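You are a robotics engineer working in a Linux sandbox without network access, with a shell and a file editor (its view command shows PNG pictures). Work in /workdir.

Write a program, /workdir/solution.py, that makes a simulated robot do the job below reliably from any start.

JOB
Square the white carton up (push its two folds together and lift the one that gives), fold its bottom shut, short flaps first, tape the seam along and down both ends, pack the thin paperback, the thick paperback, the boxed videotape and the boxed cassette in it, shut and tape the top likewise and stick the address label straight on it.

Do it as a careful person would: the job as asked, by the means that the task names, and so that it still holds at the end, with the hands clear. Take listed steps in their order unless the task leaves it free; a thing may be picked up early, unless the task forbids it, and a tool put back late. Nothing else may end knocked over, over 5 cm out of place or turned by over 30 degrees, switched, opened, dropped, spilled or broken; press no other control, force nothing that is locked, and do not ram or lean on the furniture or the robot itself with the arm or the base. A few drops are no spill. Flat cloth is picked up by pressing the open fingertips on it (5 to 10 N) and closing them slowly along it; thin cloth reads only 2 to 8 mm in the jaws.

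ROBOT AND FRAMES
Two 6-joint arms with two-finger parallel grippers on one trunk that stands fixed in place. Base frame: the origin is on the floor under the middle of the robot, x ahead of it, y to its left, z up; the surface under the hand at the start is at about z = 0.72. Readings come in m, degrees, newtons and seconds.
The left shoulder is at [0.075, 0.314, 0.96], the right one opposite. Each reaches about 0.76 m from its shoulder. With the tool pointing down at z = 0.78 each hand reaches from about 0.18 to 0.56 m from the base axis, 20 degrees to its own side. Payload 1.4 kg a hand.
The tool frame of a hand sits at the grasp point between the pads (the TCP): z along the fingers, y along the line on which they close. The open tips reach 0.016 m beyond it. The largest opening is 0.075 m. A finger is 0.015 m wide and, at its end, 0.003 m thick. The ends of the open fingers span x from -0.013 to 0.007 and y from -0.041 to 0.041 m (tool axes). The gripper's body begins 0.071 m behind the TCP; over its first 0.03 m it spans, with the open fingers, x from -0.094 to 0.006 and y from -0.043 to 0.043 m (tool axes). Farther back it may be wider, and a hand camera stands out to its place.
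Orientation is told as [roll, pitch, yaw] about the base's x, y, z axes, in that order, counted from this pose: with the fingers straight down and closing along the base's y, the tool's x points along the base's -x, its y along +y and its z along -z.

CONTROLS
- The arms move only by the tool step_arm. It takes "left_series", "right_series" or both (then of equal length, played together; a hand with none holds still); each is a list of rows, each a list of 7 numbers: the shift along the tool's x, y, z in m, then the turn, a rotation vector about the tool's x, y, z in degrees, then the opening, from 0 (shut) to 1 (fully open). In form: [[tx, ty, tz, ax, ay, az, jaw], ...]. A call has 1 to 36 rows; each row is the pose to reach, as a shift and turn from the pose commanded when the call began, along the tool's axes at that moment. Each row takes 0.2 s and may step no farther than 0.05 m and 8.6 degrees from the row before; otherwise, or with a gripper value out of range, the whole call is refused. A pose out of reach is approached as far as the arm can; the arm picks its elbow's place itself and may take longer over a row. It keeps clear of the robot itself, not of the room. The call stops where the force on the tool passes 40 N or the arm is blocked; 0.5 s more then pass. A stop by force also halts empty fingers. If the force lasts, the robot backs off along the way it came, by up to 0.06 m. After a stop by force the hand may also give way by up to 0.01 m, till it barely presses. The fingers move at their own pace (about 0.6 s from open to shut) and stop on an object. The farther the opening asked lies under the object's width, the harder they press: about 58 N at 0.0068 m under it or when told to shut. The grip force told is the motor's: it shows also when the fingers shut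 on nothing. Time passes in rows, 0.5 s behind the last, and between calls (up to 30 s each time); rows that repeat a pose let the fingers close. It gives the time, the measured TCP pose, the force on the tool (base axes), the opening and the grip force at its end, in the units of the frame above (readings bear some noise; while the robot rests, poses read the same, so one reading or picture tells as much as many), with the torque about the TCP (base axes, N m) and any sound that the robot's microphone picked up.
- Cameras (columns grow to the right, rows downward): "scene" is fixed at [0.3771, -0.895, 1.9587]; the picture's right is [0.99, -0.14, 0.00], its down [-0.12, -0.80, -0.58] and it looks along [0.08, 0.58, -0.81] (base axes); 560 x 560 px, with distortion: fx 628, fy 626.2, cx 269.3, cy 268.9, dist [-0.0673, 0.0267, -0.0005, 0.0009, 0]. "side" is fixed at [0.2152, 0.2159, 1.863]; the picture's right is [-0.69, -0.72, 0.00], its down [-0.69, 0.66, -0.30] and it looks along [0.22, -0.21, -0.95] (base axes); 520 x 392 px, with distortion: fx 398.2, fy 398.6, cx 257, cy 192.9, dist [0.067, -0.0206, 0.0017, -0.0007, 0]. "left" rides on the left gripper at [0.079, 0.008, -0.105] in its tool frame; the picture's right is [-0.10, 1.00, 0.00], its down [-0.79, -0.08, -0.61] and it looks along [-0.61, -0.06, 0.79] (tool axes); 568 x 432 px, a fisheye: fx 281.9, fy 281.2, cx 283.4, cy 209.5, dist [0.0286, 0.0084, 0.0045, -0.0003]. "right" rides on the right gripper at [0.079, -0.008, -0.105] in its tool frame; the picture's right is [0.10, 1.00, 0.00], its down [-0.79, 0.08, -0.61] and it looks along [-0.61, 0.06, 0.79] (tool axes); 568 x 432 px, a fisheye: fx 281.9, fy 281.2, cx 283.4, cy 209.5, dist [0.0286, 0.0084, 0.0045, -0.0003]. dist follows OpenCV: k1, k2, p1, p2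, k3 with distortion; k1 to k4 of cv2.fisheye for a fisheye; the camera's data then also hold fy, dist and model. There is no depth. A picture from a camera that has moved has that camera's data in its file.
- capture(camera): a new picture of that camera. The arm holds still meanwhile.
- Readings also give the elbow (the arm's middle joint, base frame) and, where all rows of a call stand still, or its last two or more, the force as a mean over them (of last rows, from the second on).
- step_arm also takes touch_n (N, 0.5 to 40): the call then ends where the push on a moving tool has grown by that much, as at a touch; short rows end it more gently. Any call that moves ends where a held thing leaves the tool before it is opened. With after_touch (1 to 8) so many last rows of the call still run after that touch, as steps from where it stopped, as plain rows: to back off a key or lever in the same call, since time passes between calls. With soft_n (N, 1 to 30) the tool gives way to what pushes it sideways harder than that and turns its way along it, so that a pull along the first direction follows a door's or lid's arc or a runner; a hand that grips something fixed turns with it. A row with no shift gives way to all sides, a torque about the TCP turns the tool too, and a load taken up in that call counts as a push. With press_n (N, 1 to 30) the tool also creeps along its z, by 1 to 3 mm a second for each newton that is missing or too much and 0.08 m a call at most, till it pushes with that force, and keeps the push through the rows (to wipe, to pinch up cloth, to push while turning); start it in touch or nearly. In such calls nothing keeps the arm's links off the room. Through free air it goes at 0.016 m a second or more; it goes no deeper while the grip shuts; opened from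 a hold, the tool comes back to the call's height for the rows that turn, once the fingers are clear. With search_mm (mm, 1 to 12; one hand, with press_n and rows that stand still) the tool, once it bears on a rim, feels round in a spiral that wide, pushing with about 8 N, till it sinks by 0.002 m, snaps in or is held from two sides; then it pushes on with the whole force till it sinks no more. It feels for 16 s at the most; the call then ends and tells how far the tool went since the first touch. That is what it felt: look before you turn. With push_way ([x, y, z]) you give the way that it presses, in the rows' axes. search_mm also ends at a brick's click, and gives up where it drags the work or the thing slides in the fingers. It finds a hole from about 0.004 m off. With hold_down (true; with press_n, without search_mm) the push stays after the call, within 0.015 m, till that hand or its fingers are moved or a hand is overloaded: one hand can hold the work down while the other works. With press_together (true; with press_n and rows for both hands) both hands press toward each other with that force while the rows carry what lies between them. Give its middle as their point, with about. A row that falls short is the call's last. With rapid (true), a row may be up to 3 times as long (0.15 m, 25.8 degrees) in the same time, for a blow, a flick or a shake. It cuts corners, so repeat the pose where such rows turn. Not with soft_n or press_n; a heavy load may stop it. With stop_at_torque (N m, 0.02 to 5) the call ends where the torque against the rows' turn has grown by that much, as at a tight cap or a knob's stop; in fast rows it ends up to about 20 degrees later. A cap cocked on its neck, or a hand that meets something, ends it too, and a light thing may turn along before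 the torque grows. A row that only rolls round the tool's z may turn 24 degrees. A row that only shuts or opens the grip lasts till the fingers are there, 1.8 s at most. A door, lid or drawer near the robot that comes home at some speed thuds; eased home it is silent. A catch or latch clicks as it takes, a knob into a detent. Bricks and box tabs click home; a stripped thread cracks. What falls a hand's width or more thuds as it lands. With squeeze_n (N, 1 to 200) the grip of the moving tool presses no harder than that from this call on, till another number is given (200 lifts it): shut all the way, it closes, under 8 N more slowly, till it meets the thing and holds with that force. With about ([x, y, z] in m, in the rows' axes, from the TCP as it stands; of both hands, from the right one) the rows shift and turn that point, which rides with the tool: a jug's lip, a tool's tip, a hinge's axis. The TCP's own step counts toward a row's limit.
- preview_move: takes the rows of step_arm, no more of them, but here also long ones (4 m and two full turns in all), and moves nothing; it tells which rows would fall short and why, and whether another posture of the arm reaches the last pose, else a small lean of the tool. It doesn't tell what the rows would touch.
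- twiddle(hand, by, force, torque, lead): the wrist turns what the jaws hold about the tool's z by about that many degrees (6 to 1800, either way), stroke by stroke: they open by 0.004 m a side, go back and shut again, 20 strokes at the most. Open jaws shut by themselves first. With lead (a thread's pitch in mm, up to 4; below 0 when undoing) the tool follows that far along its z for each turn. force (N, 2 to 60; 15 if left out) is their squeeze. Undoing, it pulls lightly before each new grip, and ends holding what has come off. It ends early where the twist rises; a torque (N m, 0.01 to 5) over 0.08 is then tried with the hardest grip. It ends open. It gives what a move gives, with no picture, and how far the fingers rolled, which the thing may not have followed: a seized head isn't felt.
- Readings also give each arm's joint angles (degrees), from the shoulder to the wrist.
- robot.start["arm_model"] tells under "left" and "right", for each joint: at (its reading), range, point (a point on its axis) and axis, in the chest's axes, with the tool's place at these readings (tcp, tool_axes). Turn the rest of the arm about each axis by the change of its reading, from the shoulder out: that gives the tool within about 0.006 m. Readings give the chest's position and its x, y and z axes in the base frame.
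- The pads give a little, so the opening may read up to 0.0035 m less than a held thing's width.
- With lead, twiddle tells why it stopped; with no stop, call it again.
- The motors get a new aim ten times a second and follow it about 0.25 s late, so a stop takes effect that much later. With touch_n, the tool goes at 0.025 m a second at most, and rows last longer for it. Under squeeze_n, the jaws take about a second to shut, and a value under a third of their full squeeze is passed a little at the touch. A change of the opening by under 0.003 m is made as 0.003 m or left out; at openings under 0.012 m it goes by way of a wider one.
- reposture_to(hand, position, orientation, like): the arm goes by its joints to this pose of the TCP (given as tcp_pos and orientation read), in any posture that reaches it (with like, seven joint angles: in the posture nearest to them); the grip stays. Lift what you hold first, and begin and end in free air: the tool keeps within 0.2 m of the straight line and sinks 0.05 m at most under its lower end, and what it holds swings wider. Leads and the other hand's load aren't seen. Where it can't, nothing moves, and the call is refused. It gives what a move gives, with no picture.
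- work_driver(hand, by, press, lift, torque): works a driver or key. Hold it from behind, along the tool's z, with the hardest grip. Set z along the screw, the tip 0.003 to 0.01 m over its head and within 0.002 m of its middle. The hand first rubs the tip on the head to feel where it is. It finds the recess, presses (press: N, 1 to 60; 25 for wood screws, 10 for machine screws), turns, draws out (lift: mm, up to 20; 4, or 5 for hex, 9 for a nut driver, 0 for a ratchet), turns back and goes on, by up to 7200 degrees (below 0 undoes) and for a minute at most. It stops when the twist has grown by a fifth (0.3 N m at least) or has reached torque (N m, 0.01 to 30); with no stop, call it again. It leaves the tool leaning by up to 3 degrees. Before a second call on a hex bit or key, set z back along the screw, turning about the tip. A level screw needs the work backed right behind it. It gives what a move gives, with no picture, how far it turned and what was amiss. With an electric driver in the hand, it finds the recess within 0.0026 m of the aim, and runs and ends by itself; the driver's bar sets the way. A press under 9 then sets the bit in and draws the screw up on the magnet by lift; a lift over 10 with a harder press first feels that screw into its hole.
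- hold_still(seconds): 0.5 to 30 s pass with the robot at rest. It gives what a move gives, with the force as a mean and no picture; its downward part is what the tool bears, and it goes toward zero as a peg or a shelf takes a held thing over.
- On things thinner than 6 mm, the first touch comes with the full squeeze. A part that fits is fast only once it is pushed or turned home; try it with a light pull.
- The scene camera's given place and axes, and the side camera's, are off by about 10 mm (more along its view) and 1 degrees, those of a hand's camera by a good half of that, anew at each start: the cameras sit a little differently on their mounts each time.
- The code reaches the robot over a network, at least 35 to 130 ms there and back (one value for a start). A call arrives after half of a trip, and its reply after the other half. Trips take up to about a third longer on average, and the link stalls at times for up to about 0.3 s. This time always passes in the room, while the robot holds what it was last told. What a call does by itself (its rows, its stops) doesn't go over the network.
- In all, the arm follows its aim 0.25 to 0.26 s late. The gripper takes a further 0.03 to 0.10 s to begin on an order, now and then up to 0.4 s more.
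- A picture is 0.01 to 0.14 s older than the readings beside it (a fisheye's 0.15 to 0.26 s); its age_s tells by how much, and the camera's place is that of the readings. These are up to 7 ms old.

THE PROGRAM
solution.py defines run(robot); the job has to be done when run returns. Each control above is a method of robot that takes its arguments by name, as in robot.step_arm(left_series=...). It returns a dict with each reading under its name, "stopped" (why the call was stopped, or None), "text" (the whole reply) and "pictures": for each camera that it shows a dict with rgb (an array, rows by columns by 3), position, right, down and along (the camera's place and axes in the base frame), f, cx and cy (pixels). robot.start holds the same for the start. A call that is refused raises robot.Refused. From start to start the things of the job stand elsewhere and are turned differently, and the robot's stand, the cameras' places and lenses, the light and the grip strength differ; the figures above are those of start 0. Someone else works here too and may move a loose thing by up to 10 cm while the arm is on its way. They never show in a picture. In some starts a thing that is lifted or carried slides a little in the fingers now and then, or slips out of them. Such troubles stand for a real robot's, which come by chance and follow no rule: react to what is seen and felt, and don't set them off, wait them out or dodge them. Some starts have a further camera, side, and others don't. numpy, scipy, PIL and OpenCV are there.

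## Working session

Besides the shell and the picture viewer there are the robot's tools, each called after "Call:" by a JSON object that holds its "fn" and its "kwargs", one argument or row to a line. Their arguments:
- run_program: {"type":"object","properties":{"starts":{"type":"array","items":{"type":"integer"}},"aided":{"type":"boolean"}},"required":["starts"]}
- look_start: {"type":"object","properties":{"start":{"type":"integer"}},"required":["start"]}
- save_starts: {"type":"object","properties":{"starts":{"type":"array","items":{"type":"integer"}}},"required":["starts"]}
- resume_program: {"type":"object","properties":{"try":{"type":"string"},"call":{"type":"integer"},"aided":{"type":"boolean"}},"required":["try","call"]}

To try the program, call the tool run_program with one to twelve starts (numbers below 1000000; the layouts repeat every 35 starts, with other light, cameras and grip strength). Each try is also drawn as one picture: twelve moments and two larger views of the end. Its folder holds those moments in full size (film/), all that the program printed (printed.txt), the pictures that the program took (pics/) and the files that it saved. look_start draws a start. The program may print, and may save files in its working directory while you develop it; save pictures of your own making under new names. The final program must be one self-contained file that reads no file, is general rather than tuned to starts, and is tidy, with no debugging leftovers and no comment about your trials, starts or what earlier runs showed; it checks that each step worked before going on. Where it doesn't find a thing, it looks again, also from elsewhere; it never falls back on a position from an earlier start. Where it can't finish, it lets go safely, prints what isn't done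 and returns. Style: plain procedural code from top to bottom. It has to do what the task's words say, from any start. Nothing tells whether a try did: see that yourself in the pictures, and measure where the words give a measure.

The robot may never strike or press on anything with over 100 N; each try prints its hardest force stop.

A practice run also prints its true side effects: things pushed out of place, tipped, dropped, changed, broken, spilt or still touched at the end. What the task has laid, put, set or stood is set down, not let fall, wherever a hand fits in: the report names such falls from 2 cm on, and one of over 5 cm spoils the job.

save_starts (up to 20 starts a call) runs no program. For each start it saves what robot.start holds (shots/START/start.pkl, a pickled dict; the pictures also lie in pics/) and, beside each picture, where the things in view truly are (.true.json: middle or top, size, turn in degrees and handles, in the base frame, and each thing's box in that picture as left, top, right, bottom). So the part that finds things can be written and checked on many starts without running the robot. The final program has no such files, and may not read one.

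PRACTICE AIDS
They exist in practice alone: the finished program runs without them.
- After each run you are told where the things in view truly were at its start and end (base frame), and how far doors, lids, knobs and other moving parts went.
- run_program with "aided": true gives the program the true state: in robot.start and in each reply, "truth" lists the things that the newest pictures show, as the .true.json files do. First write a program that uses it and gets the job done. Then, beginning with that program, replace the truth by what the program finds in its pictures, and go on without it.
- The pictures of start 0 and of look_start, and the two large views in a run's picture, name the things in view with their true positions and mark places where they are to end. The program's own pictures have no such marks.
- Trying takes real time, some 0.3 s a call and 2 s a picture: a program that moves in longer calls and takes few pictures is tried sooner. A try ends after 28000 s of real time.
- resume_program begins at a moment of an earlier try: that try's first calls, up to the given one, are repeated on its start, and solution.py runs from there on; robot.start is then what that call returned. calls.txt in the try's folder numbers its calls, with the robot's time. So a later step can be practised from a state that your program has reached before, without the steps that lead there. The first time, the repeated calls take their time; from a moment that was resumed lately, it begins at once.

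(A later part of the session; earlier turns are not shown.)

Call:
{"fn": "run_program", "kwargs": {
  "starts": [107,102,75,87,99,83,78,94],
  "aided": true
}}

```text
start 107: the program ran to its end; ended at 1356 s after 904 calls; force stops 0; side effects: none; picture: runs/120_start107/film.png
truly, at the start (base frame, m): white carton middle [0.394, 0.095, 0.722], turned -90.0 degrees; thin paperback middle [0.353, 0.474, 0.782], turned -88.0 degrees; white carton inside top [0.337, 0.095, 0.798], turned -90.0 degrees; thick paperback middle [0.356, 0.418, 0.783], turned -88.0 degrees; boxed videotape middle [0.358, 0.359, 0.78], turned -88.0 degrees; boxed cassette middle [0.361, 0.306, 0.763], turned -88.0 degrees; address label middle [0.345, -0.398, 0.803], turned -90.0 degrees; blue tape gun middle [0.409, -0.256, 0.757], turned 2.0 degrees; label feeder middle [0.371, -0.398, 0.765], turned -90.0 degrees; taping board middle [0.41, -0.33, 0.724], turned -90.0 degrees; white carton right wall middle [0.394, -0.09, 0.724], turned to 2.0 degrees (shut 90.0, open 0.0); white carton right top flap middle [0.492, -0.09, 0.724], turned to -0.0 degrees (shut 90.0, open 0.0); white carton right bottom flap middle [0.297, -0.09, 0.724], turned to -0.0 degrees (shut 90.0, open 0.0); white carton back wall middle [0.394, -0.055, 0.731], turned to 178.0 degrees (shut 90.0, open 0.0); order rack middle [0.357, 0.39, 0.735], turned -88.0 degrees; white carton back top flap middle [0.496, -0.055, 0.731], turned to 0.0 degrees (shut 90.0, open 0.0)
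truly, at the end (base frame, m): white carton middle [0.49, -0.035, 0.785], turned -97.0 degrees; address label middle [0.39, -0.028, 0.85], turned -8.0 degrees; white carton right top flap middle [0.404, -0.098, 0.844], turned to 89.8 degrees (shut 90.0, open 0.0); white carton left top flap middle [0.423, 0.048, 0.844], turned to 89.8 degrees (shut 90.0, open 0.0); white carton right wall middle [0.399, -0.136, 0.785], turned to 89.9 degrees (shut 90.0, open 0.0); white carton back top flap middle [0.375, -0.02, 0.848], turned to 90.1 degrees (shut 90.0, open 0.0); white carton left wall middle [0.428, 0.086, 0.785], turned to 89.9 degrees (shut 90.0, open 0.0); white carton front top flap middle [0.452, -0.03, 0.848], turned to 90.1 degrees (shut 90.0, open 0.0); blue tape gun middle [0.41, -0.258, 0.757], turned 1.0 degrees; white carton back wall middle [0.337, -0.015, 0.785], turned to 90.1 degrees (shut 90.0, open 0.0); label feeder middle [0.371, -0.398, 0.765], turned -90.0 degrees; taping board middle [0.41, -0.33, 0.724], turned -90.0 degrees; order rack middle [0.357, 0.39, 0.735], turned -88.0 degrees
truly, parts that move: white carton right wall turns from 90 (shut) to 0 (open) degrees: 2 at the start, 2 to 135 on the way, 89.9 at the end; white carton right top flap turns from 90 (shut) to 0 (open) degrees: -0 at the start, -17.9 to 94.1 on the way, 89.8 at the end; white carton right bottom flap turns from 90 (shut) to 0 (open) degrees: -0 at the start, -0.4 to 116.5 on the way, 89.7 at the end; white carton back wall turns from 90 (shut) to 0 (open) degrees: 178 at the start, 45 to 178 on the way, 90.1 at the end; white carton back top flap turns from 90 (shut) to 0 (open) degrees: 0 at the start, -1.9 to 90.3 on the way, 90.1 at the end; white carton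 back bottom flap turns from 90 (shut) to 0 (open) degrees: 0 at the start, -12.7 to 90.3 on the way, 90 at the end; white carton front bottom flap turns from 90 (shut) to 0 (open) degrees: 0 at the start, -4.5 to 90.3 on the way, 90 at the end; white carton left bottom flap turns from 90 (shut) to 0 (open) degrees: 0 at the start, 0 to 104.3 on the way, 89.7 at the end
The carton is packed, taped and labelled.

start 102: the program ran to its end; ended at 1023 s after 753 calls; force stops 0; side effects: none; picture: runs/120_start102/film.png
truly, at the start (base frame, m): white carton middle [0.445, 0.045, 0.722], turned -90.0 degrees; thin paperback middle [0.392, 0.43, 0.782], turned -64.0 degrees; white carton inside top [0.387, 0.045, 0.798], turned -90.0 degrees; thick paperback middle [0.417, 0.38, 0.783], turned -64.0 degrees; boxed videotape middle [0.443, 0.327, 0.78], turned -64.0 degrees; boxed cassette middle [0.466, 0.279, 0.763], turned -64.0 degrees; address label middle [0.395, -0.448, 0.803], turned -90.0 degrees; label feeder middle [0.421, -0.448, 0.765], turned -90.0 degrees; white carton left bottom flap middle [0.347, 0.08, 0.728], turned to 0.0 degrees (shut 90.0, open 0.0); order rack middle [0.429, 0.355, 0.735], turned -64.0 degrees; taping board middle [0.46, -0.38, 0.724], turned -90.0 degrees; blue tape gun middle [0.458, -0.306, 0.757], turned 2.0 degrees; white carton left wall middle [0.445, 0.08, 0.728], turned to 2.0 degrees (shut 90.0, open 0.0); white carton front bottom flap middle [0.343, 0.045, 0.722], turned to 0.0 degrees (shut 90.0, open 0.0); white carton left top flap middle [0.542, 0.08, 0.728], turned to 0.0 degrees (shut 90.0, open 0.0); white carton right bottom flap middle [0.347, -0.14, 0.724], turned to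 -0.0 degrees (shut 90.0, open 0.0)
truly, at the end (base frame, m): address label middle [0.4, -0.022, 0.85], turned -6.0 degrees; white carton right top flap middle [0.412, -0.096, 0.844], turned to 89.9 degrees (shut 90.0, open 0.0); white carton left top flap middle [0.425, 0.051, 0.844], turned to 89.9 degrees (shut 90.0, open 0.0); white carton back top flap middle [0.38, -0.019, 0.848], turned to 90.2 degrees (shut 90.0, open 0.0); white carton right wall middle [0.408, -0.134, 0.785], turned to 89.8 degrees (shut 90.0, open 0.0); white carton left wall middle [0.428, 0.089, 0.785], turned to 89.8 degrees (shut 90.0, open 0.0); white carton front top flap middle [0.457, -0.025, 0.848], turned to 90.1 degrees (shut 90.0, open 0.0); white carton back wall middle [0.342, -0.016, 0.785], turned to 90.2 degrees (shut 90.0, open 0.0); blue tape gun middle [0.46, -0.306, 0.757], turned 1.0 degrees; order rack middle [0.429, 0.355, 0.735], turned -64.0 degrees; label feeder middle [0.421, -0.448, 0.765], turned -90.0 degrees; taping board middle [0.46, -0.38, 0.724], turned -90.0 degrees
truly, parts that move: white carton left bottom flap turns from 90 (shut) to 0 (open) degrees: 0 at the start, 0 to 104.2 on the way, 89.7 at the end; white carton left wall turns from 90 (shut) to 0 (open) degrees: 2 at the start, 2 to 135.1 on the way, 89.8 at the end; white carton front bottom flap turns from 90 (shut) to 0 (open) degrees: 0 at the start, -1.5 to 90.3 on the way, 90 at the end; white carton left top flap turns from 90 (shut) to 0 (open) degrees: 0 at the start, 0 to 94.1 on the way, 89.9 at the end; white carton right bottom flap turns from 90 (shut) to 0 (open) degrees: -0 at the start, -0 to 121.9 on the way, 89.7 at the end; white carton right wall turns from 90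 (shut) to 0 (open) degrees: 2 at the start, 2 to 135.1 on the way, 89.8 at the end; white carton back bottom flap turns from 90 (shut) to 0 (open) degrees: 0 at the start, -18.6 to 90.3 on the way, 90 at the end; white carton back wall turns from 90 (shut) to 0 (open) degrees: 178 at the start, 45 to 178 on the way, 90.2 at the end
The carton is packed, taped and labelled.

start 75: the program ran to its end; ended at 1173 s after 826 calls; force stops 0; side effects: none; picture: runs/120_start75/film.png
truly, at the start (base frame, m): white carton middle [0.428, 0.072, 0.722], turned -99.0 degrees; thin paperback middle [0.488, 0.433, 0.782], turned -137.0 degrees; white carton inside top [0.372, 0.08, 0.798], turned -99.0 degrees; thick paperback middle [0.447, 0.395, 0.783], turned -137.0 degrees; boxed videotape middle [0.404, 0.354, 0.78], turned -137.0 degrees; boxed cassette middle [0.365, 0.318, 0.763], turned -137.0 degrees; address label middle [0.346, -0.41, 0.803], turned -90.0 degrees; label feeder middle [0.372, -0.41, 0.765], turned -90.0 degrees; taping board middle [0.41, -0.342, 0.724], turned -90.0 degrees; blue tape gun middle [0.408, -0.268, 0.757], turned 2.0 degrees; order rack middle [0.427, 0.375, 0.735], turned -137.0 degrees; white carton right bottom flap middle [0.304, -0.097, 0.724], turned to -0.0 degrees (shut 90.0, open 0.0); white carton right wall middle [0.401, -0.112, 0.724], turned to 2.0 degrees (shut 90.0, open 0.0); white carton back bottom flap middle [0.306, -0.061, 0.731], turned to 0.0 degrees (shut 90.0, open 0.0); white carton back wall middle [0.406, -0.077, 0.731], turned to 178.0 degrees (shut 90.0, open 0.0); white carton back top flap middle [0.506, -0.092, 0.731], turned to 0.0 degrees (shut 90.0, open 0.0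)
truly, at the end (base frame, m): white carton middle [0.497, -0.038, 0.785], turned -101.0 degrees; address label middle [0.398, -0.021, 0.85], turned -11.0 degrees; white carton right top flap middle [0.407, -0.095, 0.844], turned to 89.9 degrees (shut 90.0, open 0.0); white carton right wall middle [0.399, -0.133, 0.785], turned to 89.8 degrees (shut 90.0, open 0.0); white carton back top flap middle [0.384, -0.016, 0.848], turned to 90.2 degrees (shut 90.0, open 0.0); white carton left top flap middle [0.436, 0.049, 0.844], turned to 89.9 degrees (shut 90.0, open 0.0); white carton front top flap middle [0.459, -0.031, 0.848], turned to 90.1 degrees (shut 90.0, open 0.0); white carton left wall middle [0.444, 0.086, 0.785], turned to 89.8 degrees (shut 90.0, open 0.0); blue tape gun middle [0.409, -0.268, 0.757], turned 1.0 degrees; white carton back wall middle [0.346, -0.008, 0.785], turned to 90.2 degrees (shut 90.0, open 0.0); label feeder middle [0.372, -0.41, 0.765], turned -90.0 degrees; taping board middle [0.41, -0.342, 0.724], turned -90.0 degrees; order rack middle [0.428, 0.376, 0.735], turned -137.0 degrees
truly, parts that move: white carton right bottom flap turns from 90 (shut) to 0 (open) degrees: -0 at the start, -0 to 119.5 on the way, 89.7 at the end; white carton right wall turns from 90 (shut) to 0 (open) degrees: 2 at the start, 2 to 135.1 on the way, 89.8 at the end; white carton back bottom flap turns from 90 (shut) to 0 (open) degrees: 0 at the start, -25.8 to 90.3 on the way, 90 at the end; white carton back wall turns from 90 (shut) to 0 (open) degrees: 178 at the start, 45 to 178 on the way, 90.2 at the end; white carton back top flap turns from 90 (shut) to 0 (open) degrees: 0 at the start, -1.4 to 90.3 on the way, 90.2 at the end; white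 carton front bottom flap turns from 90 (shut) to 0 (open) degrees: 0 at the start, -5.5 to 90.3 on the way, 90.1 at the end; white carton left bottom flap turns from 90 (shut) to 0 (open) degrees: 0 at the start, -0.3 to 103.9 on the way, 89.7 at the end; white carton left wall turns from 90 (shut) to 0 (open) degrees: 2 at the start, 2 to 135.1 on the way, 89.8 at the end
The carton is packed, taped and labelled.

start 87: the program ran to its end; ended at 1211 s after 831 calls; force stops 0; side effects: none; picture: runs/120_start87/film.png
truly, at the start (base frame, m): white carton middle [0.416, 0.14, 0.722], turned -89.0 degrees; thin paperback middle [0.492, 0.366, 0.782], turned 132.0 degrees; white carton inside top [0.359, 0.138, 0.798], turned -89.0 degrees; thick paperback middle [0.454, 0.407, 0.783], turned 132.0 degrees; boxed videotape middle [0.414, 0.451, 0.78], turned 132.0 degrees; boxed cassette middle [0.378, 0.49, 0.763], turned 132.0 degrees; address label middle [0.365, -0.434, 0.803], turned -88.0 degrees; white carton back bottom flap middle [0.318, -0.012, 0.731], turned to 0.0 degrees (shut 90.0, open 0.0); white carton right bottom flap middle [0.323, -0.048, 0.724], turned to -0.0 degrees (shut 90.0, open 0.0); white carton back wall middle [0.419, -0.01, 0.731], turned to 178.0 degrees (shut 90.0, open 0.0); white carton front bottom flap middle [0.315, 0.137, 0.722], turned to 0.0 degrees (shut 90.0, open 0.0); white carton right wall middle [0.42, -0.046, 0.724], turned to 2.0 degrees (shut 90.0, open 0.0); white carton left bottom flap middle [0.318, 0.173, 0.728], turned to 0.0 degrees (shut 90.0, open 0.0); white carton left wall middle [0.415, 0.175, 0.728], turned to 2.0 degrees (shut 90.0, open 0.0); white carton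 back top flap middle [0.521, -0.008, 0.731], turned to 0.0 degrees (shut 90.0, open 0.0); white carton right top flap middle [0.517, -0.043, 0.724], turned to -0.0 degrees (shut 90.0, open 0.0)
truly, at the end (base frame, m): white carton middle [0.492, -0.04, 0.785], turned -96.0 degrees; address label middle [0.396, -0.033, 0.85], turned -7.0 degrees; white carton right top flap middle [0.408, -0.106, 0.844], turned to 89.8 degrees (shut 90.0, open 0.0); white carton back top flap middle [0.377, -0.029, 0.848], turned to 90.1 degrees (shut 90.0, open 0.0); white carton right wall middle [0.404, -0.144, 0.785], turned to 89.8 degrees (shut 90.0, open 0.0); white carton left top flap middle [0.423, 0.04, 0.844], turned to 89.8 degrees (shut 90.0, open 0.0); white carton front top flap middle [0.454, -0.037, 0.848], turned to 90.1 degrees (shut 90.0, open 0.0); white carton left wall middle [0.427, 0.078, 0.785], turned to 89.8 degrees (shut 90.0, open 0.0); white carton back wall middle [0.339, -0.025, 0.785], turned to 90.2 degrees (shut 90.0, open 0.0); blue tape gun middle [0.427, -0.292, 0.757], turned 2.0 degrees; label feeder middle [0.391, -0.434, 0.765], turned -88.0 degrees; taping board middle [0.428, -0.365, 0.724], turned -88.0 degrees; order rack middle [0.435, 0.428, 0.735], turned 132.0 degrees
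truly, parts that move: white carton back bottom flap turns from 90 (shut) to 0 (open) degrees: 0 at the start, -17.2 to 90.3 on the way, 90 at the end; white carton right bottom flap turns from 90 (shut) to 0 (open) degrees: -0 at the start, -0 to 118.6 on the way, 89.7 at the end; white carton back wall turns from 90 (shut) to 0 (open) degrees: 178 at the start, 45 to 178 on the way, 90.2 at the end; white carton front bottom flap turns from 90 (shut) to 0 (open) degrees: 0 at the start, -4.4 to 90.3 on the way, 90.1 at the end; white carton right wall turns from 90 (shut) to 0 (open) degrees: 2 at the start, 2 to 135.1 on the way, 89.8 at the end; white carton left bottom flap turns from 90 (shut) to 0 (open) degrees: 0 at the start, -2.2 to 103.4 on the way, 89.7 at the end; white carton left wall turns from 90 (shut) to 0 (open) degrees: 2 at the start, 2 to 135 on the way, 89.8 at the end; white carton back top flap turns from 90 (shut) to 0 (open) degrees: 0 at the start, -1.1 to 90.3 on the way, 90.1 at the end
The carton is packed, taped and labelled.

start 99: the program ran to its end; ended at 285 s after 188 calls; force stops 0; side effects: none; picture: runs/120_start99/film.png
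truly, at the start (base frame, m): white carton middle [0.435, 0.138, 0.722], turned -62.0 degrees; thin paperback middle [0.309, 0.381, 0.782], turned 11.0 degrees; white carton inside top [0.385, 0.112, 0.798], turned -62.0 degrees; thick paperback middle [0.364, 0.392, 0.783], turned 11.0 degrees; boxed videotape middle [0.422, 0.403, 0.78], turned 11.0 degrees; boxed cassette middle [0.474, 0.413, 0.763], turned 11.0 degrees; address label middle [0.391, -0.41, 0.803], turned -90.0 degrees; white carton front bottom flap middle [0.346, 0.091, 0.722], turned to 0.0 degrees (shut 90.0, open 0.0); white carton left bottom flap middle [0.333, 0.124, 0.728], turned to 0.0 degrees (shut 90.0, open 0.0); white carton back bottom flap middle [0.416, -0.042, 0.731], turned to 0.0 degrees (shut 90.0, open 0.0); white carton left wall middle [0.419, 0.169, 0.728], turned to 2.0 degrees (shut 90.0, open 0.0); white carton back wall middle [0.505, 0.006, 0.731], turned to 178.0 degrees (shut 90.0, open 0.0); order rack middle [0.391, 0.397, 0.735], turned 11.0 degrees; white carton left top flap middle [0.505, 0.215, 0.728], turned to 0.0 degrees (shut 90.0, open 0.0); white carton front top flap middle [0.525, 0.186, 0.722], turned to 0.0 degrees (shut 90.0, open 0.0); blue tape gun middle [0.455, -0.268, 0.757], turned 2.0 degrees
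truly, at the end (base frame, m): white carton middle [0.341, 0.119, 0.875], turned 33.0 degrees; thin paperback middle [0.308, 0.382, 0.782], turned 27.0 degrees; thick paperback middle [0.364, 0.392, 0.783], turned 27.0 degrees; boxed videotape middle [0.422, 0.403, 0.78], turned 27.0 degrees; boxed cassette middle [0.474, 0.413, 0.763], turned 27.0 degrees; address label middle [0.391, -0.41, 0.803], turned -90.0 degrees; white carton front bottom flap middle [0.286, 0.204, 0.875], turned to 1.0 degrees (shut 90.0, open 0.0); white carton left bottom flap middle [0.201, 0.145, 0.799], turned to 1.3 degrees (shut 90.0, open 0.0); white carton front top flap middle [0.396, 0.034, 0.875], turned to -1.0 degrees (shut 90.0, open 0.0); white carton right bottom flap middle [0.387, 0.266, 0.799], turned to 0.3 degrees (shut 90.0, open 0.0); white carton left wall middle [0.253, 0.063, 0.798], turned to 84.2 degrees (shut 90.0, open 0.0); white carton right wall middle [0.441, 0.184, 0.799], turned to 84.2 degrees (shut 90.0, open 0.0); white carton back bottom flap middle [0.299, 0.211, 0.736], turned to 20.2 degrees (shut 90.0, open 0.0); white carton left top flap middle [0.306, -0.019, 0.798], turned to 1.3 degrees (shut 90.0, open 0.0); white carton back wall middle [0.353, 0.128, 0.722], turned to 95.8 degrees (shut 90.0, open 0.0); white carton right top flap middle [0.493, 0.102, 0.798], turned to 1.3 degrees (shut 90.0, open 0.0)
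truly, parts that move: white carton front bottom flap turns from 90 (shut) to 0 (open) degrees: 0 at the start, 0 to 1 on the way, 1 at the end; white carton left bottom flap turns from 90 (shut) to 0 (open) degrees: 0 at the start, -0.1 to 1.3 on the way, 1.3 at the end; white carton back bottom flap turns from 90 (shut) to 0 (open) degrees: 0 at the start, -0.8 to 40.8 on the way, 20.2 at the end; white carton left wall turns from 90 (shut) to 0 (open) degrees: 2 at the start, 2 to 135 on the way, 84.2 at the end; white carton back wall turns from 90 (shut) to 0 (open) degrees: 178 at the start, 45 to 178 on the way, 95.8 at the end; white carton left top flap turns from 90 (shut) to 0 (open) degrees: 0 at the start, -0.4 to 1.4 on the way, 1.3 at the end; white carton front top flap turns from 90 (shut) to 0 (open) degrees: 0 at the start, -1 to 1.2 on the way, -1 at the end; white carton right bottom flap turns from 90 (shut) to 0 (open) degrees: -0 at the start, -0 to 0.4 on the way, 0.3 at the end
Stopped: the carton is not found. Not done: crease the near bottom flap, fold the short bottom flaps, fold the long bottom flaps, tape the bottom, lay the carton down, stand the carton on its bottom, pack the thin paperback, pack the thick paperback, pack the boxed videotape, pack the boxed cassette, crease the near top flap, fold the short top flaps, fold the long top flaps, tape the top, put the tape gun back, stick the label on.

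start 83: the program ran to its end; ended at 1198 s after 836 calls; force stops 0; side effects: none; picture: runs/120_start83/film.png
truly, at the start (base frame, m): white carton middle [0.506, 0.174, 0.722], turned -64.0 degrees; thin paperback middle [0.318, 0.458, 0.782], turned -13.0 degrees; white carton inside top [0.455, 0.149, 0.798], turned -64.0 degrees; thick paperback middle [0.373, 0.445, 0.783], turned -13.0 degrees; boxed videotape middle [0.431, 0.432, 0.78], turned -13.0 degrees; boxed cassette middle [0.482, 0.419, 0.763], turned -13.0 degrees; address label middle [0.424, -0.37, 0.803], turned -88.0 degrees; order rack middle [0.4, 0.439, 0.735], turned -13.0 degrees; white carton back bottom flap middle [0.48, -0.005, 0.731], turned to 0.0 degrees (shut 90.0, open 0.0); white carton front bottom flap middle [0.415, 0.13, 0.722], turned to 0.0 degrees (shut 90.0, open 0.0); white carton left bottom flap middle [0.403, 0.164, 0.728], turned to 0.0 degrees (shut 90.0, open 0.0); white carton left wall middle [0.491, 0.206, 0.728], turned to 2.0 degrees (shut 90.0, open 0.0); blue tape gun middle [0.482, -0.226, 0.757], turned 4.0 degrees; white carton back wall middle [0.571, 0.039, 0.731], turned to 178.0 degrees (shut 90.0, open 0.0); white carton left top flap middle [0.579, 0.248, 0.728], turned to 0.0 degrees (shut 90.0, open 0.0); white carton front top flap middle [0.598, 0.218, 0.722], turned to 0.0 degrees (shut 90.0, open 0.0)
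truly, at the end (base frame, m): white carton middle [0.499, -0.018, 0.785], turned -90.0 degrees; address label middle [0.403, -0.016, 0.85], turned -1.0 degrees; white carton right top flap middle [0.421, -0.091, 0.844], turned to 89.8 degrees (shut 90.0, open 0.0); white carton left top flap middle [0.423, 0.056, 0.844], turned to 89.8 degrees (shut 90.0, open 0.0); white carton back top flap middle [0.383, -0.017, 0.848], turned to 90.1 degrees (shut 90.0, open 0.0); white carton right wall middle [0.421, -0.129, 0.785], turned to 89.8 degrees (shut 90.0, open 0.0); white carton left wall middle [0.423, 0.094, 0.785], turned to 89.8 degrees (shut 90.0, open 0.0); white carton front top flap middle [0.461, -0.018, 0.848], turned to 90.1 degrees (shut 90.0, open 0.0); white carton back wall middle [0.345, -0.017, 0.785], turned to 90.2 degrees (shut 90.0, open 0.0); blue tape gun middle [0.491, -0.227, 0.757], turned 3.0 degrees; label feeder middle [0.45, -0.369, 0.765], turned -88.0 degrees; taping board middle [0.486, -0.3, 0.724], turned -88.0 degrees; order rack middle [0.4, 0.439, 0.735], turned -13.0 degrees
truly, parts that move: white carton back bottom flap turns from 90 (shut) to 0 (open) degrees: 0 at the start, -18.1 to 90.3 on the way, 90 at the end; white carton front bottom flap turns from 90 (shut) to 0 (open) degrees: 0 at the start, -5 to 90.3 on the way, 90.1 at the end; white carton left bottom flap turns from 90 (shut) to 0 (open) degrees: 0 at the start, -1.2 to 104.2 on the way, 89.7 at the end; white carton left wall turns from 90 (shut) to 0 (open) degrees: 2 at the start, 2 to 135 on the way, 89.8 at the end; white carton back wall turns from 90 (shut) to 0 (open) degrees: 178 at the start, 45 to 178 on the way, 90.2 at the end; white carton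 left top flap turns from 90 (shut) to 0 (open) degrees: 0 at the start, 0 to 94.1 on the way, 89.8 at the end; white carton front top flap turns from 90 (shut) to 0 (open) degrees: 0 at the start, -8 to 90.3 on the way, 90.1 at the end; white carton right bottom flap turns from 90 (shut) to 0 (open) degrees: -0 at the start, -0 to 119.9 on the way, 89.7 at the end
The carton is packed, taped and labelled.

start 78: the program ran to its end; ended at 1104 s after 790 calls; force stops 0; side effects: none; picture: runs/120_start78/film.png
truly, at the start (base frame, m): white carton middle [0.406, 0.115, 0.722], turned -94.0 degrees; thin paperback middle [0.517, 0.347, 0.782], turned 143.0 degrees; white carton inside top [0.349, 0.119, 0.798], turned -94.0 degrees; thick paperback middle [0.472, 0.381, 0.783], turned 143.0 degrees; boxed videotape middle [0.424, 0.416, 0.78], turned 143.0 degrees; boxed cassette middle [0.382, 0.448, 0.763], turned 143.0 degrees; address label middle [0.395, -0.394, 0.803], turned -92.0 degrees; white carton back bottom flap middle [0.295, -0.028, 0.731], turned to 0.0 degrees (shut 90.0, open 0.0); white carton back wall middle [0.397, -0.035, 0.731], turned to 178.0 degrees (shut 90.0, open 0.0); white carton front bottom flap middle [0.305, 0.122, 0.722], turned to 0.0 degrees (shut 90.0, open 0.0); white carton left bottom flap middle [0.311, 0.156, 0.728], turned to 0.0 degrees (shut 90.0, open 0.0); white carton left wall middle [0.409, 0.15, 0.728], turned to 2.0 degrees (shut 90.0, open 0.0); white carton back top flap middle [0.498, -0.041, 0.731], turned to 0.0 degrees (shut 90.0, open 0.0); white carton front top flap middle [0.507, 0.109, 0.722], turned to 0.0 degrees (shut 90.0, open 0.0); white carton left top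 flap middle [0.506, 0.144, 0.728], turned to 0.0 degrees (shut 90.0, open 0.0); order rack middle [0.449, 0.397, 0.735], turned 143.0 degrees
truly, at the end (base frame, m): white carton middle [0.512, -0.034, 0.785], turned -92.0 degrees; address label middle [0.411, -0.027, 0.85], turned -2.0 degrees; white carton right top flap middle [0.433, -0.105, 0.844], turned to 89.8 degrees (shut 90.0, open 0.0); white carton back top flap middle [0.397, -0.03, 0.848], turned to 90.1 degrees (shut 90.0, open 0.0); white carton right wall middle [0.432, -0.143, 0.785], turned to 89.8 degrees (shut 90.0, open 0.0); white carton left top flap middle [0.438, 0.042, 0.844], turned to 89.8 degrees (shut 90.0, open 0.0); white carton back wall middle [0.359, -0.029, 0.785], turned to 90.2 degrees (shut 90.0, open 0.0); white carton left wall middle [0.439, 0.08, 0.785], turned to 89.8 degrees (shut 90.0, open 0.0); white carton front top flap middle [0.474, -0.033, 0.848], turned to 90.1 degrees (shut 90.0, open 0.0); blue tape gun middle [0.464, -0.255, 0.757], turned -1.0 degrees; label feeder middle [0.421, -0.395, 0.765], turned -92.0 degrees; taping board middle [0.462, -0.328, 0.724], turned -92.0 degrees; order rack middle [0.449, 0.397, 0.735], turned 143.0 degrees
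truly, parts that move: white carton back bottom flap turns from 90 (shut) to 0 (open) degrees: 0 at the start, -35.9 to 90.3 on the way, 90 at the end; white carton back wall turns from 90 (shut) to 0 (open) degrees: 178 at the start, 45 to 178 on the way, 90.2 at the end; white carton front bottom flap turns from 90 (shut) to 0 (open) degrees: 0 at the start, -2.9 to 90.3 on the way, 90 at the end; white carton left bottom flap turns from 90 (shut) to 0 (open) degrees: 0 at the start, 0 to 106.4 on the way, 89.7 at the end; white carton left wall turns from 90 (shut) to 0 (open) degrees: 2 at the start, 2 to 135.1 on the way, 89.8 at the end; white carton back top flap turns from 90 (shut) to 0 (open) degrees: 0 at the start, -1.3 to 90.3 on the way, 90.1 at the end; white carton front top flap turns from 90 (shut) to 0 (open) degrees: 0 at the start, -9.7 to 90.3 on the way, 90.1 at the end; white carton left top flap turns from 90 (shut) to 0 (open) degrees: 0 at the start, 0 to 94 on the way, 89.8 at the end
The carton is packed, taped and labelled.

start 94: the program ran to its end; ended at 77 s after 41 calls; force stops 0; side effects: none; picture: runs/120_start94/film.png
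truly, at the start (base frame, m): thin paperback middle [0.615, 0.389, 0.782], turned 113.0 degrees; white carton inside top [0.46, 0.143, 0.798], turned -71.0 degrees; thick paperback middle [0.593, 0.44, 0.783], turned 113.0 degrees; boxed videotape middle [0.57, 0.495, 0.78], turned 113.0 degrees; boxed cassette middle [0.549, 0.543, 0.763], turned 113.0 degrees; address label middle [0.455, -0.408, 0.803], turned -88.0 degrees; white carton back bottom flap middle [0.466, -0.013, 0.731], turned to 0.0 degrees (shut 90.0, open 0.0); white carton front bottom flap middle [0.418, 0.129, 0.722], turned to 0.0 degrees (shut 90.0, open 0.0); white carton right bottom flap middle [0.481, -0.045, 0.724], turned to -0.0 degrees (shut 90.0, open 0.0); white carton left bottom flap middle [0.411, 0.164, 0.728], turned to 0.0 degrees (shut 90.0, open 0.0); white carton back wall middle [0.562, 0.019, 0.731], turned to 178.0 degrees (shut 90.0, open 0.0); white carton right wall middle [0.573, -0.014, 0.724], turned to 2.0 degrees (shut 90.0, open 0.0); white carton left wall middle [0.503, 0.195, 0.728], turned to 2.0 degrees (shut 90.0, open 0.0); blue tape gun middle [0.514, -0.264, 0.757], turned 4.0 degrees
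truly, at the end (base frame, m): white carton middle [0.515, 0.162, 0.722], turned -71.0 degrees; thin paperback middle [0.615, 0.389, 0.782], turned 113.0 degrees; white carton inside top [0.46, 0.143, 0.798], turned -71.0 degrees; thick paperback middle [0.593, 0.44, 0.783], turned 113.0 degrees; boxed videotape middle [0.57, 0.495, 0.78], turned 113.0 degrees; boxed cassette middle [0.549, 0.543, 0.763], turned 113.0 degrees; address label middle [0.455, -0.408, 0.803], turned -88.0 degrees; white carton left bottom flap middle [0.411, 0.164, 0.728], turned to 0.0 degrees (shut 90.0, open 0.0); white carton front bottom flap middle [0.418, 0.129, 0.722], turned to 0.0 degrees (shut 90.0, open 0.0); white carton left wall middle [0.503, 0.195, 0.728], turned to 2.0 degrees (shut 90.0, open 0.0); blue tape gun middle [0.514, -0.264, 0.757], turned 4.0 degrees; label feeder middle [0.481, -0.407, 0.765], turned -88.0 degrees; white carton right bottom flap middle [0.481, -0.045, 0.724], turned to -0.0 degrees (shut 90.0, open 0.0); white carton back bottom flap middle [0.466, -0.013, 0.731], turned to 0.0 degrees (shut 90.0, open 0.0); taping board middle [0.518, -0.338, 0.724], turned -88.0 degrees; white carton left top flap middle [0.596, 0.226, 0.728], turned to 0.0 degrees (shut 90.0, open 0.0)
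truly, parts that move: white carton back bottom flap turns from 90 (shut) to 0 (open) degrees: 0 at the start, 0 to 0 on the way, 0 at the end; white carton front bottom flap turns from 90 (shut) to 0 (open) degrees: 0 at the start, 0 to 0 on the way, 0 at the end; white carton right bottom flap turns from 90 (shut) to 0 (open) degrees: -0 at the start, -0 to -0 on the way, -0 at the end; white carton left bottom flap turns from 90 (shut) to 0 (open) degrees: 0 at the start, 0 to 0 on the way, 0 at the end; white carton back wall turns from 90 (shut) to 0 (open) degrees: 178 at the start, 178 to 178 on the way, 178 at the end; white carton right wall turns from 90 (shut) to 0 (open) degrees: 2 at the start, 2 to 2 on the way, 2 at the end; white carton left wall turns from 90 (shut) to 0 (open) degrees: 2 at the start, 2 to 2 on the way, 2 at the end; white carton left top flap turns from 90 (shut) to 0 (open) degrees: 0 at the start, 0 to 0 on the way, 0 at the end
Stopped: the label is not found. Not done: find the things, square the carton up, stand the carton bottom up, crease the near bottom flap, fold the short bottom flaps, fold the long bottom flaps, tape the bottom, lay the carton down, stand the carton on its bottom, pack the thin paperback, pack the thick paperback, pack the boxed videotape, pack the boxed cassette, crease the near top flap, fold the short top flaps, fold the long top flaps, tape the top, put the tape gun back, stick the label on.
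```

```bash
cd /workdir; cat runs/120_start94/log.txt | cut -c1-220; echo; head -30 runs/117_start94/log.txt | cut -c1-200; echo; cut -c1-230 runs/120_start99/log.txt | tail -42
```

```text
   find flat carton [0.538 0.095] -70.0 0.16
   find board [ 0.523 -0.33 ] 2.8 0.08
   find gun [ 0.429 -0.285] 5.5 0.06
   find label [ 0.463 -0.402] 2.2 0.21
   find label [ 0.465 -0.402] 2.2 0.23
   find label [ 0.465 -0.403] 2.0 0.25
   find label [ 0.465 -0.403] 2.0 0.23
   TROUBLE the label is not found

   find flat carton [0.539 0.094] -70.2 0.17
   find board [ 0.524 -0.331] 2.8 0.07
   find gun [ 0.43  -0.287] 5.8 0.06
   find label [ 0.464 -0.404] 2.2 0.21
   find label [ 0.466 -0.403] 2.0 0.23
   find label [ 0.466 -0.405] 2.0 0.27
   find rack [0.577 0.471] 24.8 0.41
#### mark find the things call 33 t 63.5
   room -0.0296 [0.539 0.094 0.72 ] -70.25 [-0.0282 -0.0101  0.    ] (16, 16)
   slid to [  0.4868   0.1075 -74.5024]
   find flat carton [0.494 0.107] -73.8 0.15
   room 0.0119 [0.4938 0.1065 0.72  ] -73.7524 [-0.0288 -0.0084  0.    ] (8, 16)
#### mark placed call 50 t 91.0
   landed 1.3 2.0 6.0 7.0 (8, 16)
      in [  0.7   0.   -2.9 389.4] [ 1. -4.]
      in [  1.5   2.   -0.8 389.8] [-0. -4.]
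      in [  2.9   2.5  -0.5 388.3] [-1. -3.]
      in [  1.8   2.9  -0.1 384.2] [ 0. -4.]
      in [  0.8   3.    0.7 381. ] [-0. -3.]
      in [  0.7   2.5   0.3 377.9] [-1. -2.]
      in [ -0.5   2.3   0.9 373.7] [-1. -2.]
      in [  0.5   1.7   1.2 371.7] [-1.  1.]
      in [ -0.4   0.8   1.2 370.8] [-1.  1.]
      in [  2.2  -0.   -0.7 370.5] [-1.  1.]
      in [  4.4   0.5  -1.  369.6] [-3.  1.]
      in [  7.    1.1  -1.5 369.3] [-4.  3.]
      in [  7.1   2.2  -1.8 369. ] [-5.  2.]
      in [  6.6   3.5  -1.7 368.6] [-4. -1.]
      in [  6.6   4.7  -1.3 368.6] [-3. -2.]
      in [  7.6   5.5  -0.2 369.6] [-2. -4.]

      in [  1.6   1.   -1.6 394.5] [-0. -0.]
      in [  1.6   2.2  -0.9 395.1] [ 0. -1.]
      in [  3.3   2.8  -0.8 393.8] [-2. -2.]
      in [  2.6   3.4  -0.2 390.1] [-3. -3.]
      in [  2.3   3.5   1.4 386.7] [-2. -2.]
      in [  2.4   2.5   2.1 386.8] [-1. -2.]
      in [  1.7   1.    0.2 386.2] [-2. -1.]
      in [  2.3   0.9  -0.2 383.8] [-1. -1.]
      in [  2.6   1.   -0.9 381.1] [-2. -2.]
      in [  2.1   1.7  -1.4 377.3] [-2. -3.]
      in [  2.1   2.7  -1.7 377.3] [-2. -2.]
      in [  2.3   3.9   0.3 377.5] [-2. -3.]
      in [  4.1   3.7   1.  376.2] [-3. -2.]
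      in [  3.6   3.    0.7 372.9] [-2. -2.]
      in [  3.2   2.5   0.3 369.5] [-4. -2.]
      in [  3.4   2.3  -0.2 366.8] [-2. -3.]
      in [  6.7   2.4   0.2 367.1] [-4. -2.]
      in [ 10.2   2.3   0.2 367.6] [-6. -1.]
   planted [0.7 0.1 1. ] [-4.8  2.6  6.8] 0.3677
   bitten [-0.5  2.   0. ] [ 0.  11.5  4.4] 0.3694
   T 40 t=143.0: C[0.444, 0.077, 0.723] yaw -109.0 tilt 0; bb=0 bf=0 bl=0 br=0.1 tl=-0.4 tr=-0.3 wb=138.8 wl=41.2 wr=41.2
   span 0.3501 [5.4 2.1 1.3]
   square [-7.7 -6.  12.1] [-2.8  6.4  0.6] 0.2418
   T 92 t=145.8: C[0.396, -0.065, 0.733] yaw -107.0 tilt 4; bb=0 bf=0.1 bl=0 br=0.1 tl=-0.4 tr=-0.3 wb=76.6 wl=103.4 wr=103.4
   pressed 0.0 [0.4 1.6 6.8]
   over 138 [-4.5 -8.8 25.4]
   T over t=152.0: C[0.403, -0.05, 0.722] yaw -107.0 tilt 0; bb=0 bf=0.7 br=0.1 tb=1.1 tf=0.1 tr=-1.2 wb=45 wl=135 wr=135.1
   fit [ 0.4118 -0.0418  0.7979] -106.795 92.736 0.9553
   T after t=172.6: C[0.403, -0.049, 0.722] yaw -107.0 tilt 0; bb=0 bf=0.7 bl=0 br=0.1 tb=1.1 tr=-1.2 wb=88.3 wl=91.7 wr=91.7
#### mark square the carton up call 115 t 172.6
   stand [ 0.0243 64.8932 28.3532] 0.0193 [ 0.44  -0.03   0.858] 130.0 0.0049
   width 0.0329
   !! call 130 step_arm stopped in row 10 (left hand): the held thing left the tool; the commanded pose is now the measured one
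   [stood] t=203.8 n=138 at [326. 100. 858.] az 142.5 sh 86 fl [-0.  3.  0.  3.] seen 0.72 | err [ 2. -2. -1.] 0.1 tilt 90 | b1 f1 l0 l86 r0
#### mark stand the carton bottom up call 138 t 203.8
   bring 0 1.0
   carry [  0.444  -0.029 124.272  29.006   6.83    1.303  40.052  40.852  -0.366] 0.0152 1.0
   AGAIN the carton was moved
   locate again 0.1926
   locate again 0.2186
   locate again 0.2681
   TROUBLE the carton is not found
```

View /workdir/runs/120_start99/film.png

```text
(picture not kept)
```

```bash
cd /workdir && for f in runs/1{06,10,16,17,20}_*/log.txt; do echo "$(echo $f | cut -d/ -f2) $(grep 'find label' $f | awk '{printf "%s ", $NF}') | $(grep '^   left' $f | awk '{printf "%s ", $NF}') | $(grep '^   stand' $f | sed -E 's/ +/ /g; s/stand//' | cut -d']' -f1 | tr '\n' ' ') $(grep '^   width' $f | awk '{printf "%s ", $NF}')"; done | cut -c1-150; grep -n "LABEL =" -A6 src/*.py | head -20; sed -n 1,94p src/see.py
```

```text
106_start65 0.35  |  |  
106_start66 0.41 0.49  | 0.123  |   [ 0.0282 29.6188 37.2208   [ 0.0258 37.1812 30.3558  0.003 0.003 
106_start67 0.3 0.33  | 0.1162  |   [ 0.0272 39.8953 31.0216   [ 0.02 37.6087 29.9417  0.0084 0.0084 
106_start68 0.36 0.44  | 0.1055  |   [ 0.0264 39.4812 29.5463   [ 0.0191 35.8238 31.6148  0.0026 0.008 
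106_start69 0.48 0.54  | 0.1022  |   [ 0.0312 44.728 36.9268   [ 0.0291 37.2478 31.0555  0.0087 0.0079 
106_start70 0.38 0.49  | 0.113  |   [ 0.03 40. 28.    [ 0.0133 35.8512 30.1912  0.0084 0.0077 
106_start71 0.36  |  |   [ 0.0305 39.6431 36.9743   [ 0.0271 33.0006 30.993   0.0027 0.0086 
106_start72 0.64 0.66  | 0.1342  |   [ 0.03 40. 28.    [ 0.03 33.5256 32.4511  0.0081 0.0085 
106_start73 0.26 0.33  | 0.1804  |   [ 0.0264 39.4812 29.5463   [ 0.0303 35.782 33.0785  0.0042 0.004 
106_start74 0.42 0.5  | 0.0816  |   [ 0.026 64.7895 29.023    [ 0.0263 35.1897 31.34   0.003 0.0028 
106_start75 0.66 0.67  | 0.0953  |   [ 0.0193 32.2458 36.6735   [ 0.0011 34.6929 34.5762  0.0031 0.0086 
106_start76 0.42 0.52  | 0.1513  |   [ 0.03 40. 28.    [ 0.0231 36.9867 31.6729  0.0081 0.0081 
110_start77 0.44 0.39  | 0.1262  |   [ 0.03 40. 28.    [ 0.0039 35.6761 32.5169  0.0083 0.0085 
110_start78 0.41 0.36  | 0.1423  |   [ 0.0244 35.0358 40.1333   [ 0.0296 38.5348 30.4952  0.0027 0.0086 
110_start79 0.42 0.45  | 0.1082  |   [ 0.0272 39.6889 34.4555   [ 0.0275 34.3902 35.5865  0.008 0.0071 
110_start80 0.58 0.62  | 0.0994  |   [ 0.03 40. 28.    [ 0.014 35.0407 29.9697  0.0029 0.0082 
110_start81 0.31 0.41  | 0.1145  |   [ 0.0119 39.1065 32.7648   [ 0.0285 31.9174 31.6148  0.0086 0.0029 
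110_start82 0.52 0.54  | 0.1273  |   [ 0.0233 51.8398 36.3685   [ 0.0207 35.8238 32.5513  0.0085 0.008 
110_start83 0.28 0.35  | 0.0796  |   [ 0.0264 43.5532 28.0652   [ 0.0205 34.4684 29.0741  0.0086 0.0086 
110_start84 0.56 0.56  | 0.1053  |   [ 0.0246 44.6714 35.4933   [ 0.0258 37.1812 29.4283  0.0088 0.0028 
110_start85 0.38 0.5  | 0.1123  |   [ 0.0071 38.4458 32.496    [ 0.0265 38.123 30.3113  0.0038 0.0027 
110_start86 0.28 0.37  | 0.1521  |   [ 0.0299 33.2871 37.2353   [ 0.0181 36.6037 31.0374  0.0029 0.0083 
110_start87 0.53 0.49  | 0.0964  |   [ 0.0153 35.3074 36.6155   [ 0.0111 34.0999 29.0741  0.0031 0.0078 
110_start88 0.39 0.48  | 0.0073  |   [ 0.0264 39.4812 29.5463   [ 0.0296 40.3685 30.4952  0.0028 0.0031 
116_start100 0.3 0.46  | 0.1139  |   [ 0.03 40. 28.    [ 0.0291 37.2478 31.0555  0.0085 0.0083 
116_start89 0.44 0.58  | 0.1074  |   [ 0.0332 40.4273 29.4883   [ 0.0258 36.8049 31.4578  0.0065 0.0027 
116_start90 0.57 0.59  | 0.1093  |   [ 0.0312 29.2419 40.7321   [ 0.0263 36.8797 33.3531  0.0083 0.0083 
116_start91 0.46 0.56  | 0.1032  |   [ 0.03 46.9591 28.0652   [ 0.0097 34.937 30.1912  0.0078 0.0038 
116_start92 0.49 0.51  | 0.121  |   [ 0.0248 39.858 40.2052   [ 0.0293 35.5357 34.2554  0.0028 0.005 
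116_start93 0.25 0.3 0.36  | 0.1096  |   [ 0.0299 35.7283 37.2353   [ 0.0253 38.6402 33.728   0.008 0.0026 
116_start94 0.23 0.28  |  |   [ 0.03 40. 28.   0.0085 
116_start95 0.33 0.47  | 0.1359  |   [ 0.03 40. 28.    [ 0.0302 31.9174 32.5513  0.007 0.0084 
116_start96 0.46 0.57  | 0.1214  |   [ 0.0284 40.729 34.0045   [ 0.0279 36.4881 29.3495  0.0075 0.0079 
116_start97 0.42 0.53  | 0.0567  |   [ 0.0301 44.6375 30.0736   [ 0.0191 36.9479 33.1367  0.003 0.0072 
116_start98 0.31 0.51  | 0.1257  |   [ 0.019 39.853 31.6988   [ 0.0263 37.4185 32.1817  0.003 0.003 
116_start99 0.61  |  |   [ 0.0217 62.4224 28.2329   [ 0.0258 37.5814 31.3654  0.0029 0.0081 
117_start76 0.44 0.48  | 0.1308  |   [ 0.0191 36.17 30.5379   [ 0.0206 33.157 32.4511  0.003 0.0081 
117_start83 0.32 0.43  | 0.0832  |   [ 0.03 46.9591 28.0652   [ 0.0296 38.1397 28.7259  0.0086 0.0082 
117_start88 0.41 0.48  | 0.1328  |   [ 0.0264 39.9115 29.8267   [ 0.0205 31.7477 31.5805  0.0028 0.0081 
117_start94 0.21 0.23 0.27 0.28  | 0.1157  |   [ 0.03 40. 28.    [ 0.0279 36.4881 29.3495  0.0027 0.0082 
117_start99 0.6 0.66  | 0.1239  |   [ 0.0234 62.7998 29.1694   [ 0.0011 34.6929 34.5762  0.0081 0.0027 
120_start102 0.32 0.39  | 0.1163  |   [ 0.0275 55.3787 31.4396   [ 0.0263 35.8642 28.7478  0.0027 0.0029 
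120_start107 0.64 0.66  | 0.1097  |   [ 0.03 40. 28.    [ 0.0205 35.2463 31.6729  0.0081 0.0086 
120_start75 0.67 0.67  | 0.0931  |   [ 0.0154 34.8971 37.1427   [ 0.0078 37.1002 34.6486  0.0034 0.0083 
120_start78 0.39 0.51  | 0.1098  |   [ 0.0312 30.0184 40.6397   [ 0.0296 37.7583 30.5876  0.0027 0.0081 
120_start83 0.28 0.45  | 0.0149  |   [ 0.0264 41.5274 28.7046   [ 0.0296 38.1397 28.7259  0.0027 0.0086 
120_start87 0.48 0.48  | 0.1298  |   [ 0.0204 37.172 37.4517   [ 0.0296 38.5348 30.4952  0.0085 0.0085 
120_start94 0.21 0.23 0.25 0.23  |  |  
120_start99 0.6  |  |   [ 0.0243 64.8932 28.3532  0.0329 
src/see.py:60:LABEL = [(0.803, "pale", 1.0, oblong(0, 0, 0.114, 0.076))]
src/see.py-61-ITEMS = {"thin paperback": dict(size=(0.176, 0.02, 0.108), slot=-0.084, paint=("pale", -1.0), weight=2.0, depth=0.022, lane=(-0.02, -0.03, 0.008, -0.002, 0)),
src/see.py-62-         "thick paperback": dict(size=(0.178, 0.03, 0.11), slot=-0.028, paint=("blue", 1.0), weight=3.0, depth=0.022, lane=(0.012, -0.03, 0.008, -0.002, 0)),
src/see.py-63-         "boxed videotape": dict(size=(0.19, 0.027, 0.105), slot=0.031, paint=("pale", 0.7), weight=2.5, depth=0.022, lane=(0.018, -0.008, 0.008, -0.002, 0)),
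src/see.py-64-         "boxed cassette": dict(size=(0.109, 0.017, 0.07), slot=0.084, paint=("red", 1.0), weight=0.8, depth=0.015, lane=(0.04, 0.051, 0.045, 0.012, 12))}
src/see.py-65-RACK_FLOOR = 0.728
src/see.py-66-


# ---------------------------------------------------------------- finding flat shapes

def paint(cam, kind):
    """How pale, light, blue, warm or red the pixels of a picture are."""
    if kind not in cam:
        r, g, b = np.log(cam["rgb"].astype(np.float32) + 8).transpose(2, 0, 1)
        cam.update(pale=np.minimum(r, np.minimum(g, b)), light=(r + g) / 2, blue=b - (r + g) / 2, warm=r - b, red=r - g)
    return cam[kind]


def from_above(cams, kind, points):
    """The pictures laid over each other at a table of points; nearer cameras count more."""
    total, weights = 0.0, 1e-9
    for cam in cams:
        values, seen = sample(cam, paint(cam, kind), project(cam, points))
        weight = seen / ((points - cam["at"]) ** 2).sum(2) ** 1.5
        total, weights = total + values * weight, weights + weight
    return (total / weights).astype(np.float32), np.float32(weights > 1e-6)


def oblong(x, y, length, width):
    return vec(x, y) + vec([1, 1], [-1, 1], [-1, -1], [1, -1]) * vec(length, width) / 2


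def disc(x, y, radius):
    return np.array([(x + radius * cosd(a), y + radius * sind(a)) for a in range(0, 360, 15)])


def contrast_at(cams, shapes, centre, reach, yaws, pixel):
    """The place and turn at which shapes (height, paint, weight, outline) stand out most, and how much."""
    n, k = round(reach / pixel), round(max(np.linalg.norm(s[3], axis=1).max() for s in shapes) / pixel) + 6
    steps = np.arange(-n - k, n + k + 1) * pixel
    score = np.zeros((len(yaws), 2 * n + 1, 2 * n + 1))
    for z, kind, weight, outline in shapes:
        values, seen = from_above(cams, kind, vec(*centre[:2], z) + steps[:, None, None] * EX + steps[:, None] * EY)
        around = cv2.GaussianBlur(values, (0, 0), 2) / np.maximum(cv2.GaussianBlur(seen, (0, 0), 2), 1e-3)
        detail = np.clip((values - around) * seen, -0.2, 0.2)
        for i, yaw in enumerate(yaws):
            corners = (outline @ rot(EZ, yaw)[:2, :2].T / pixel + k + 0.375)[:, ::-1]
            mask = cv2.fillConvexPoly(np.zeros((8 * k + 4, 8 * k + 4), np.uint8), np.int32(np.round(corners * 64)), 1, shift=4)
            mask = cv2.resize(np.float32(mask), (2 * k + 1, 2 * k + 1), interpolation=cv2.INTER_AREA)
            edge = mask - cv2.GaussianBlur(mask, (0, 0), 2)
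            score[i] += weight * cv2.matchTemplate(detail, edge / (edge * edge).sum(), cv2.TM_CCORR)
    i, x, y = np.unravel_index(score.argmax(), score.shape)
    return vec(centre[0] + (x - n) * pixel, centre[1] + (y - n) * pixel, TABLE), float(yaws[i]), float(score.max())


def find(cams, shapes, centre, reach, yaw=0, turn=180):
    """Searches coarsely and then finely; gives the place on the table, the turn and the contrast."""
    at, yaw, _ = contrast_at(cams, shapes, centre, reach, yaw + np.arange(-turn, turn + 1, 3), 0.004)
    at, yaw, _ = contrast_at(cams, shapes, at, 0.008, yaw + np.arange(-3, 3.1, 0.75), 0.002)
    return contrast_at(cams, shapes, at, 0.003, yaw + np.arange(-1, 1.1, 0.25), 0.001)


FLAT = [(0.73, "pale", 1.0, oblong(0, 0, 0.374, 0.276))] + [(0.73, "pale", -0.15, oblong(-0.035, y, 0.006, 0.07)) for y in (-0.1, 0.1)]
GUN = [(0.782, "warm", 0.3, disc(0.129, 0.027, 0.053)), (0.784, "blue", 0.3, disc(0.129, 0.027, 0.036)),
       (0.765, "blue", 1.0, oblong(0, 0, 0.122, 0.026))]
LABEL = [(0.803, "pale", 1.0, oblong(0, 0, 0.114, 0.076))]
ITEMS = {"thin paperback": dict(size=(0.176, 0.02, 0.108), slot=-0.084, paint=("pale", -1.0), weight=2.0, depth=0.022, lane=(-0.02, -0.03, 0.008, -0.002, 0)),
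         "thick paperback": dict(size=(0.178, 0.03, 0.11), slot=-0.028, paint=("blue", 1.0), weight=3.0, depth=0.022, lane=(0.012, -0.03, 0.008, -0.002, 0)),
         "boxed videotape": dict(size=(0.19, 0.027, 0.105), slot=0.031, paint=("pale", 0.7), weight=2.5, depth=0.022, lane=(0.018, -0.008, 0.008, -0.002, 0)),
         "boxed cassette": dict(size=(0.109, 0.017, 0.07), slot=0.084, paint=("red", 1.0), weight=0.8, depth=0.015, lane=(0.04, 0.051, 0.045, 0.012, 12))}
RACK_FLOOR = 0.728


def spine(name, y=0.0):
    item = ITEMS[name]
    return (RACK_FLOOR + item["size"][2], *item["paint"], oblong(0, y, *item["size"][:2]))


def lettering(cam, name, pose, reach=0):
    """The fine detail on an item's spine and so many millimetres round it, and where that is in view."""
    size = ITEMS[name]["size"]
    xs, ys = (np.arange(-n, n + 1) / 1000 for n in (int(500 * s) - 1 + reach for s in size[:2]))
    points = pose[0] + (xs[:, None, None] * EX + ys[:, None] * EY + size[2] / 2 * EZ) @ pose[1].T
    values, seen = sample(cam, paint(cam, "light"), project(cam, points))
    seen = cv2.erode(np.float32(seen), np.ones((3, 3)))
    fine, broad = (cv2.GaussianBlur(values * seen, (0, 0), 1, sigmaY=s) / np.maximum(cv2.GaussianBlur(seen, (0, 0), 1, sigmaY=s), 1e-3) for s in (0.8, 4))
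    return np.clip(fine - broad, -0.2, 0.2) * seen, seen


def recognise(cam, name, known, poses, reach):
    """The pose, shifted by up to reach millimetres, at which an item's spine looks most like its known lettering; and how much."""
    best = (poses[0], 0.0)
    for at, R in poses:
        detail, seen = lettering(cam, name, (at, R), reach)
        product, here, there = (cv2.matchTemplate(a, b, cv2.TM_CCORR) for a, b in (
            (detail, known[0]), (detail ** 2, known[1]), (seen, known[0] ** 2)))
        likeness = product / np.sqrt(np.maximum(here, 0.5) * np.maximum(there, 0.3 * (known[0] ** 2).sum()))
        i, j = np.unravel_index(likeness.argmax(), likeness.shape)
        best = max(best, ((at + R @ vec(i - reach, j - reach, 0) / 1000, R), float(likeness[i, j])), key=lambda b: b[1])
    return best
```

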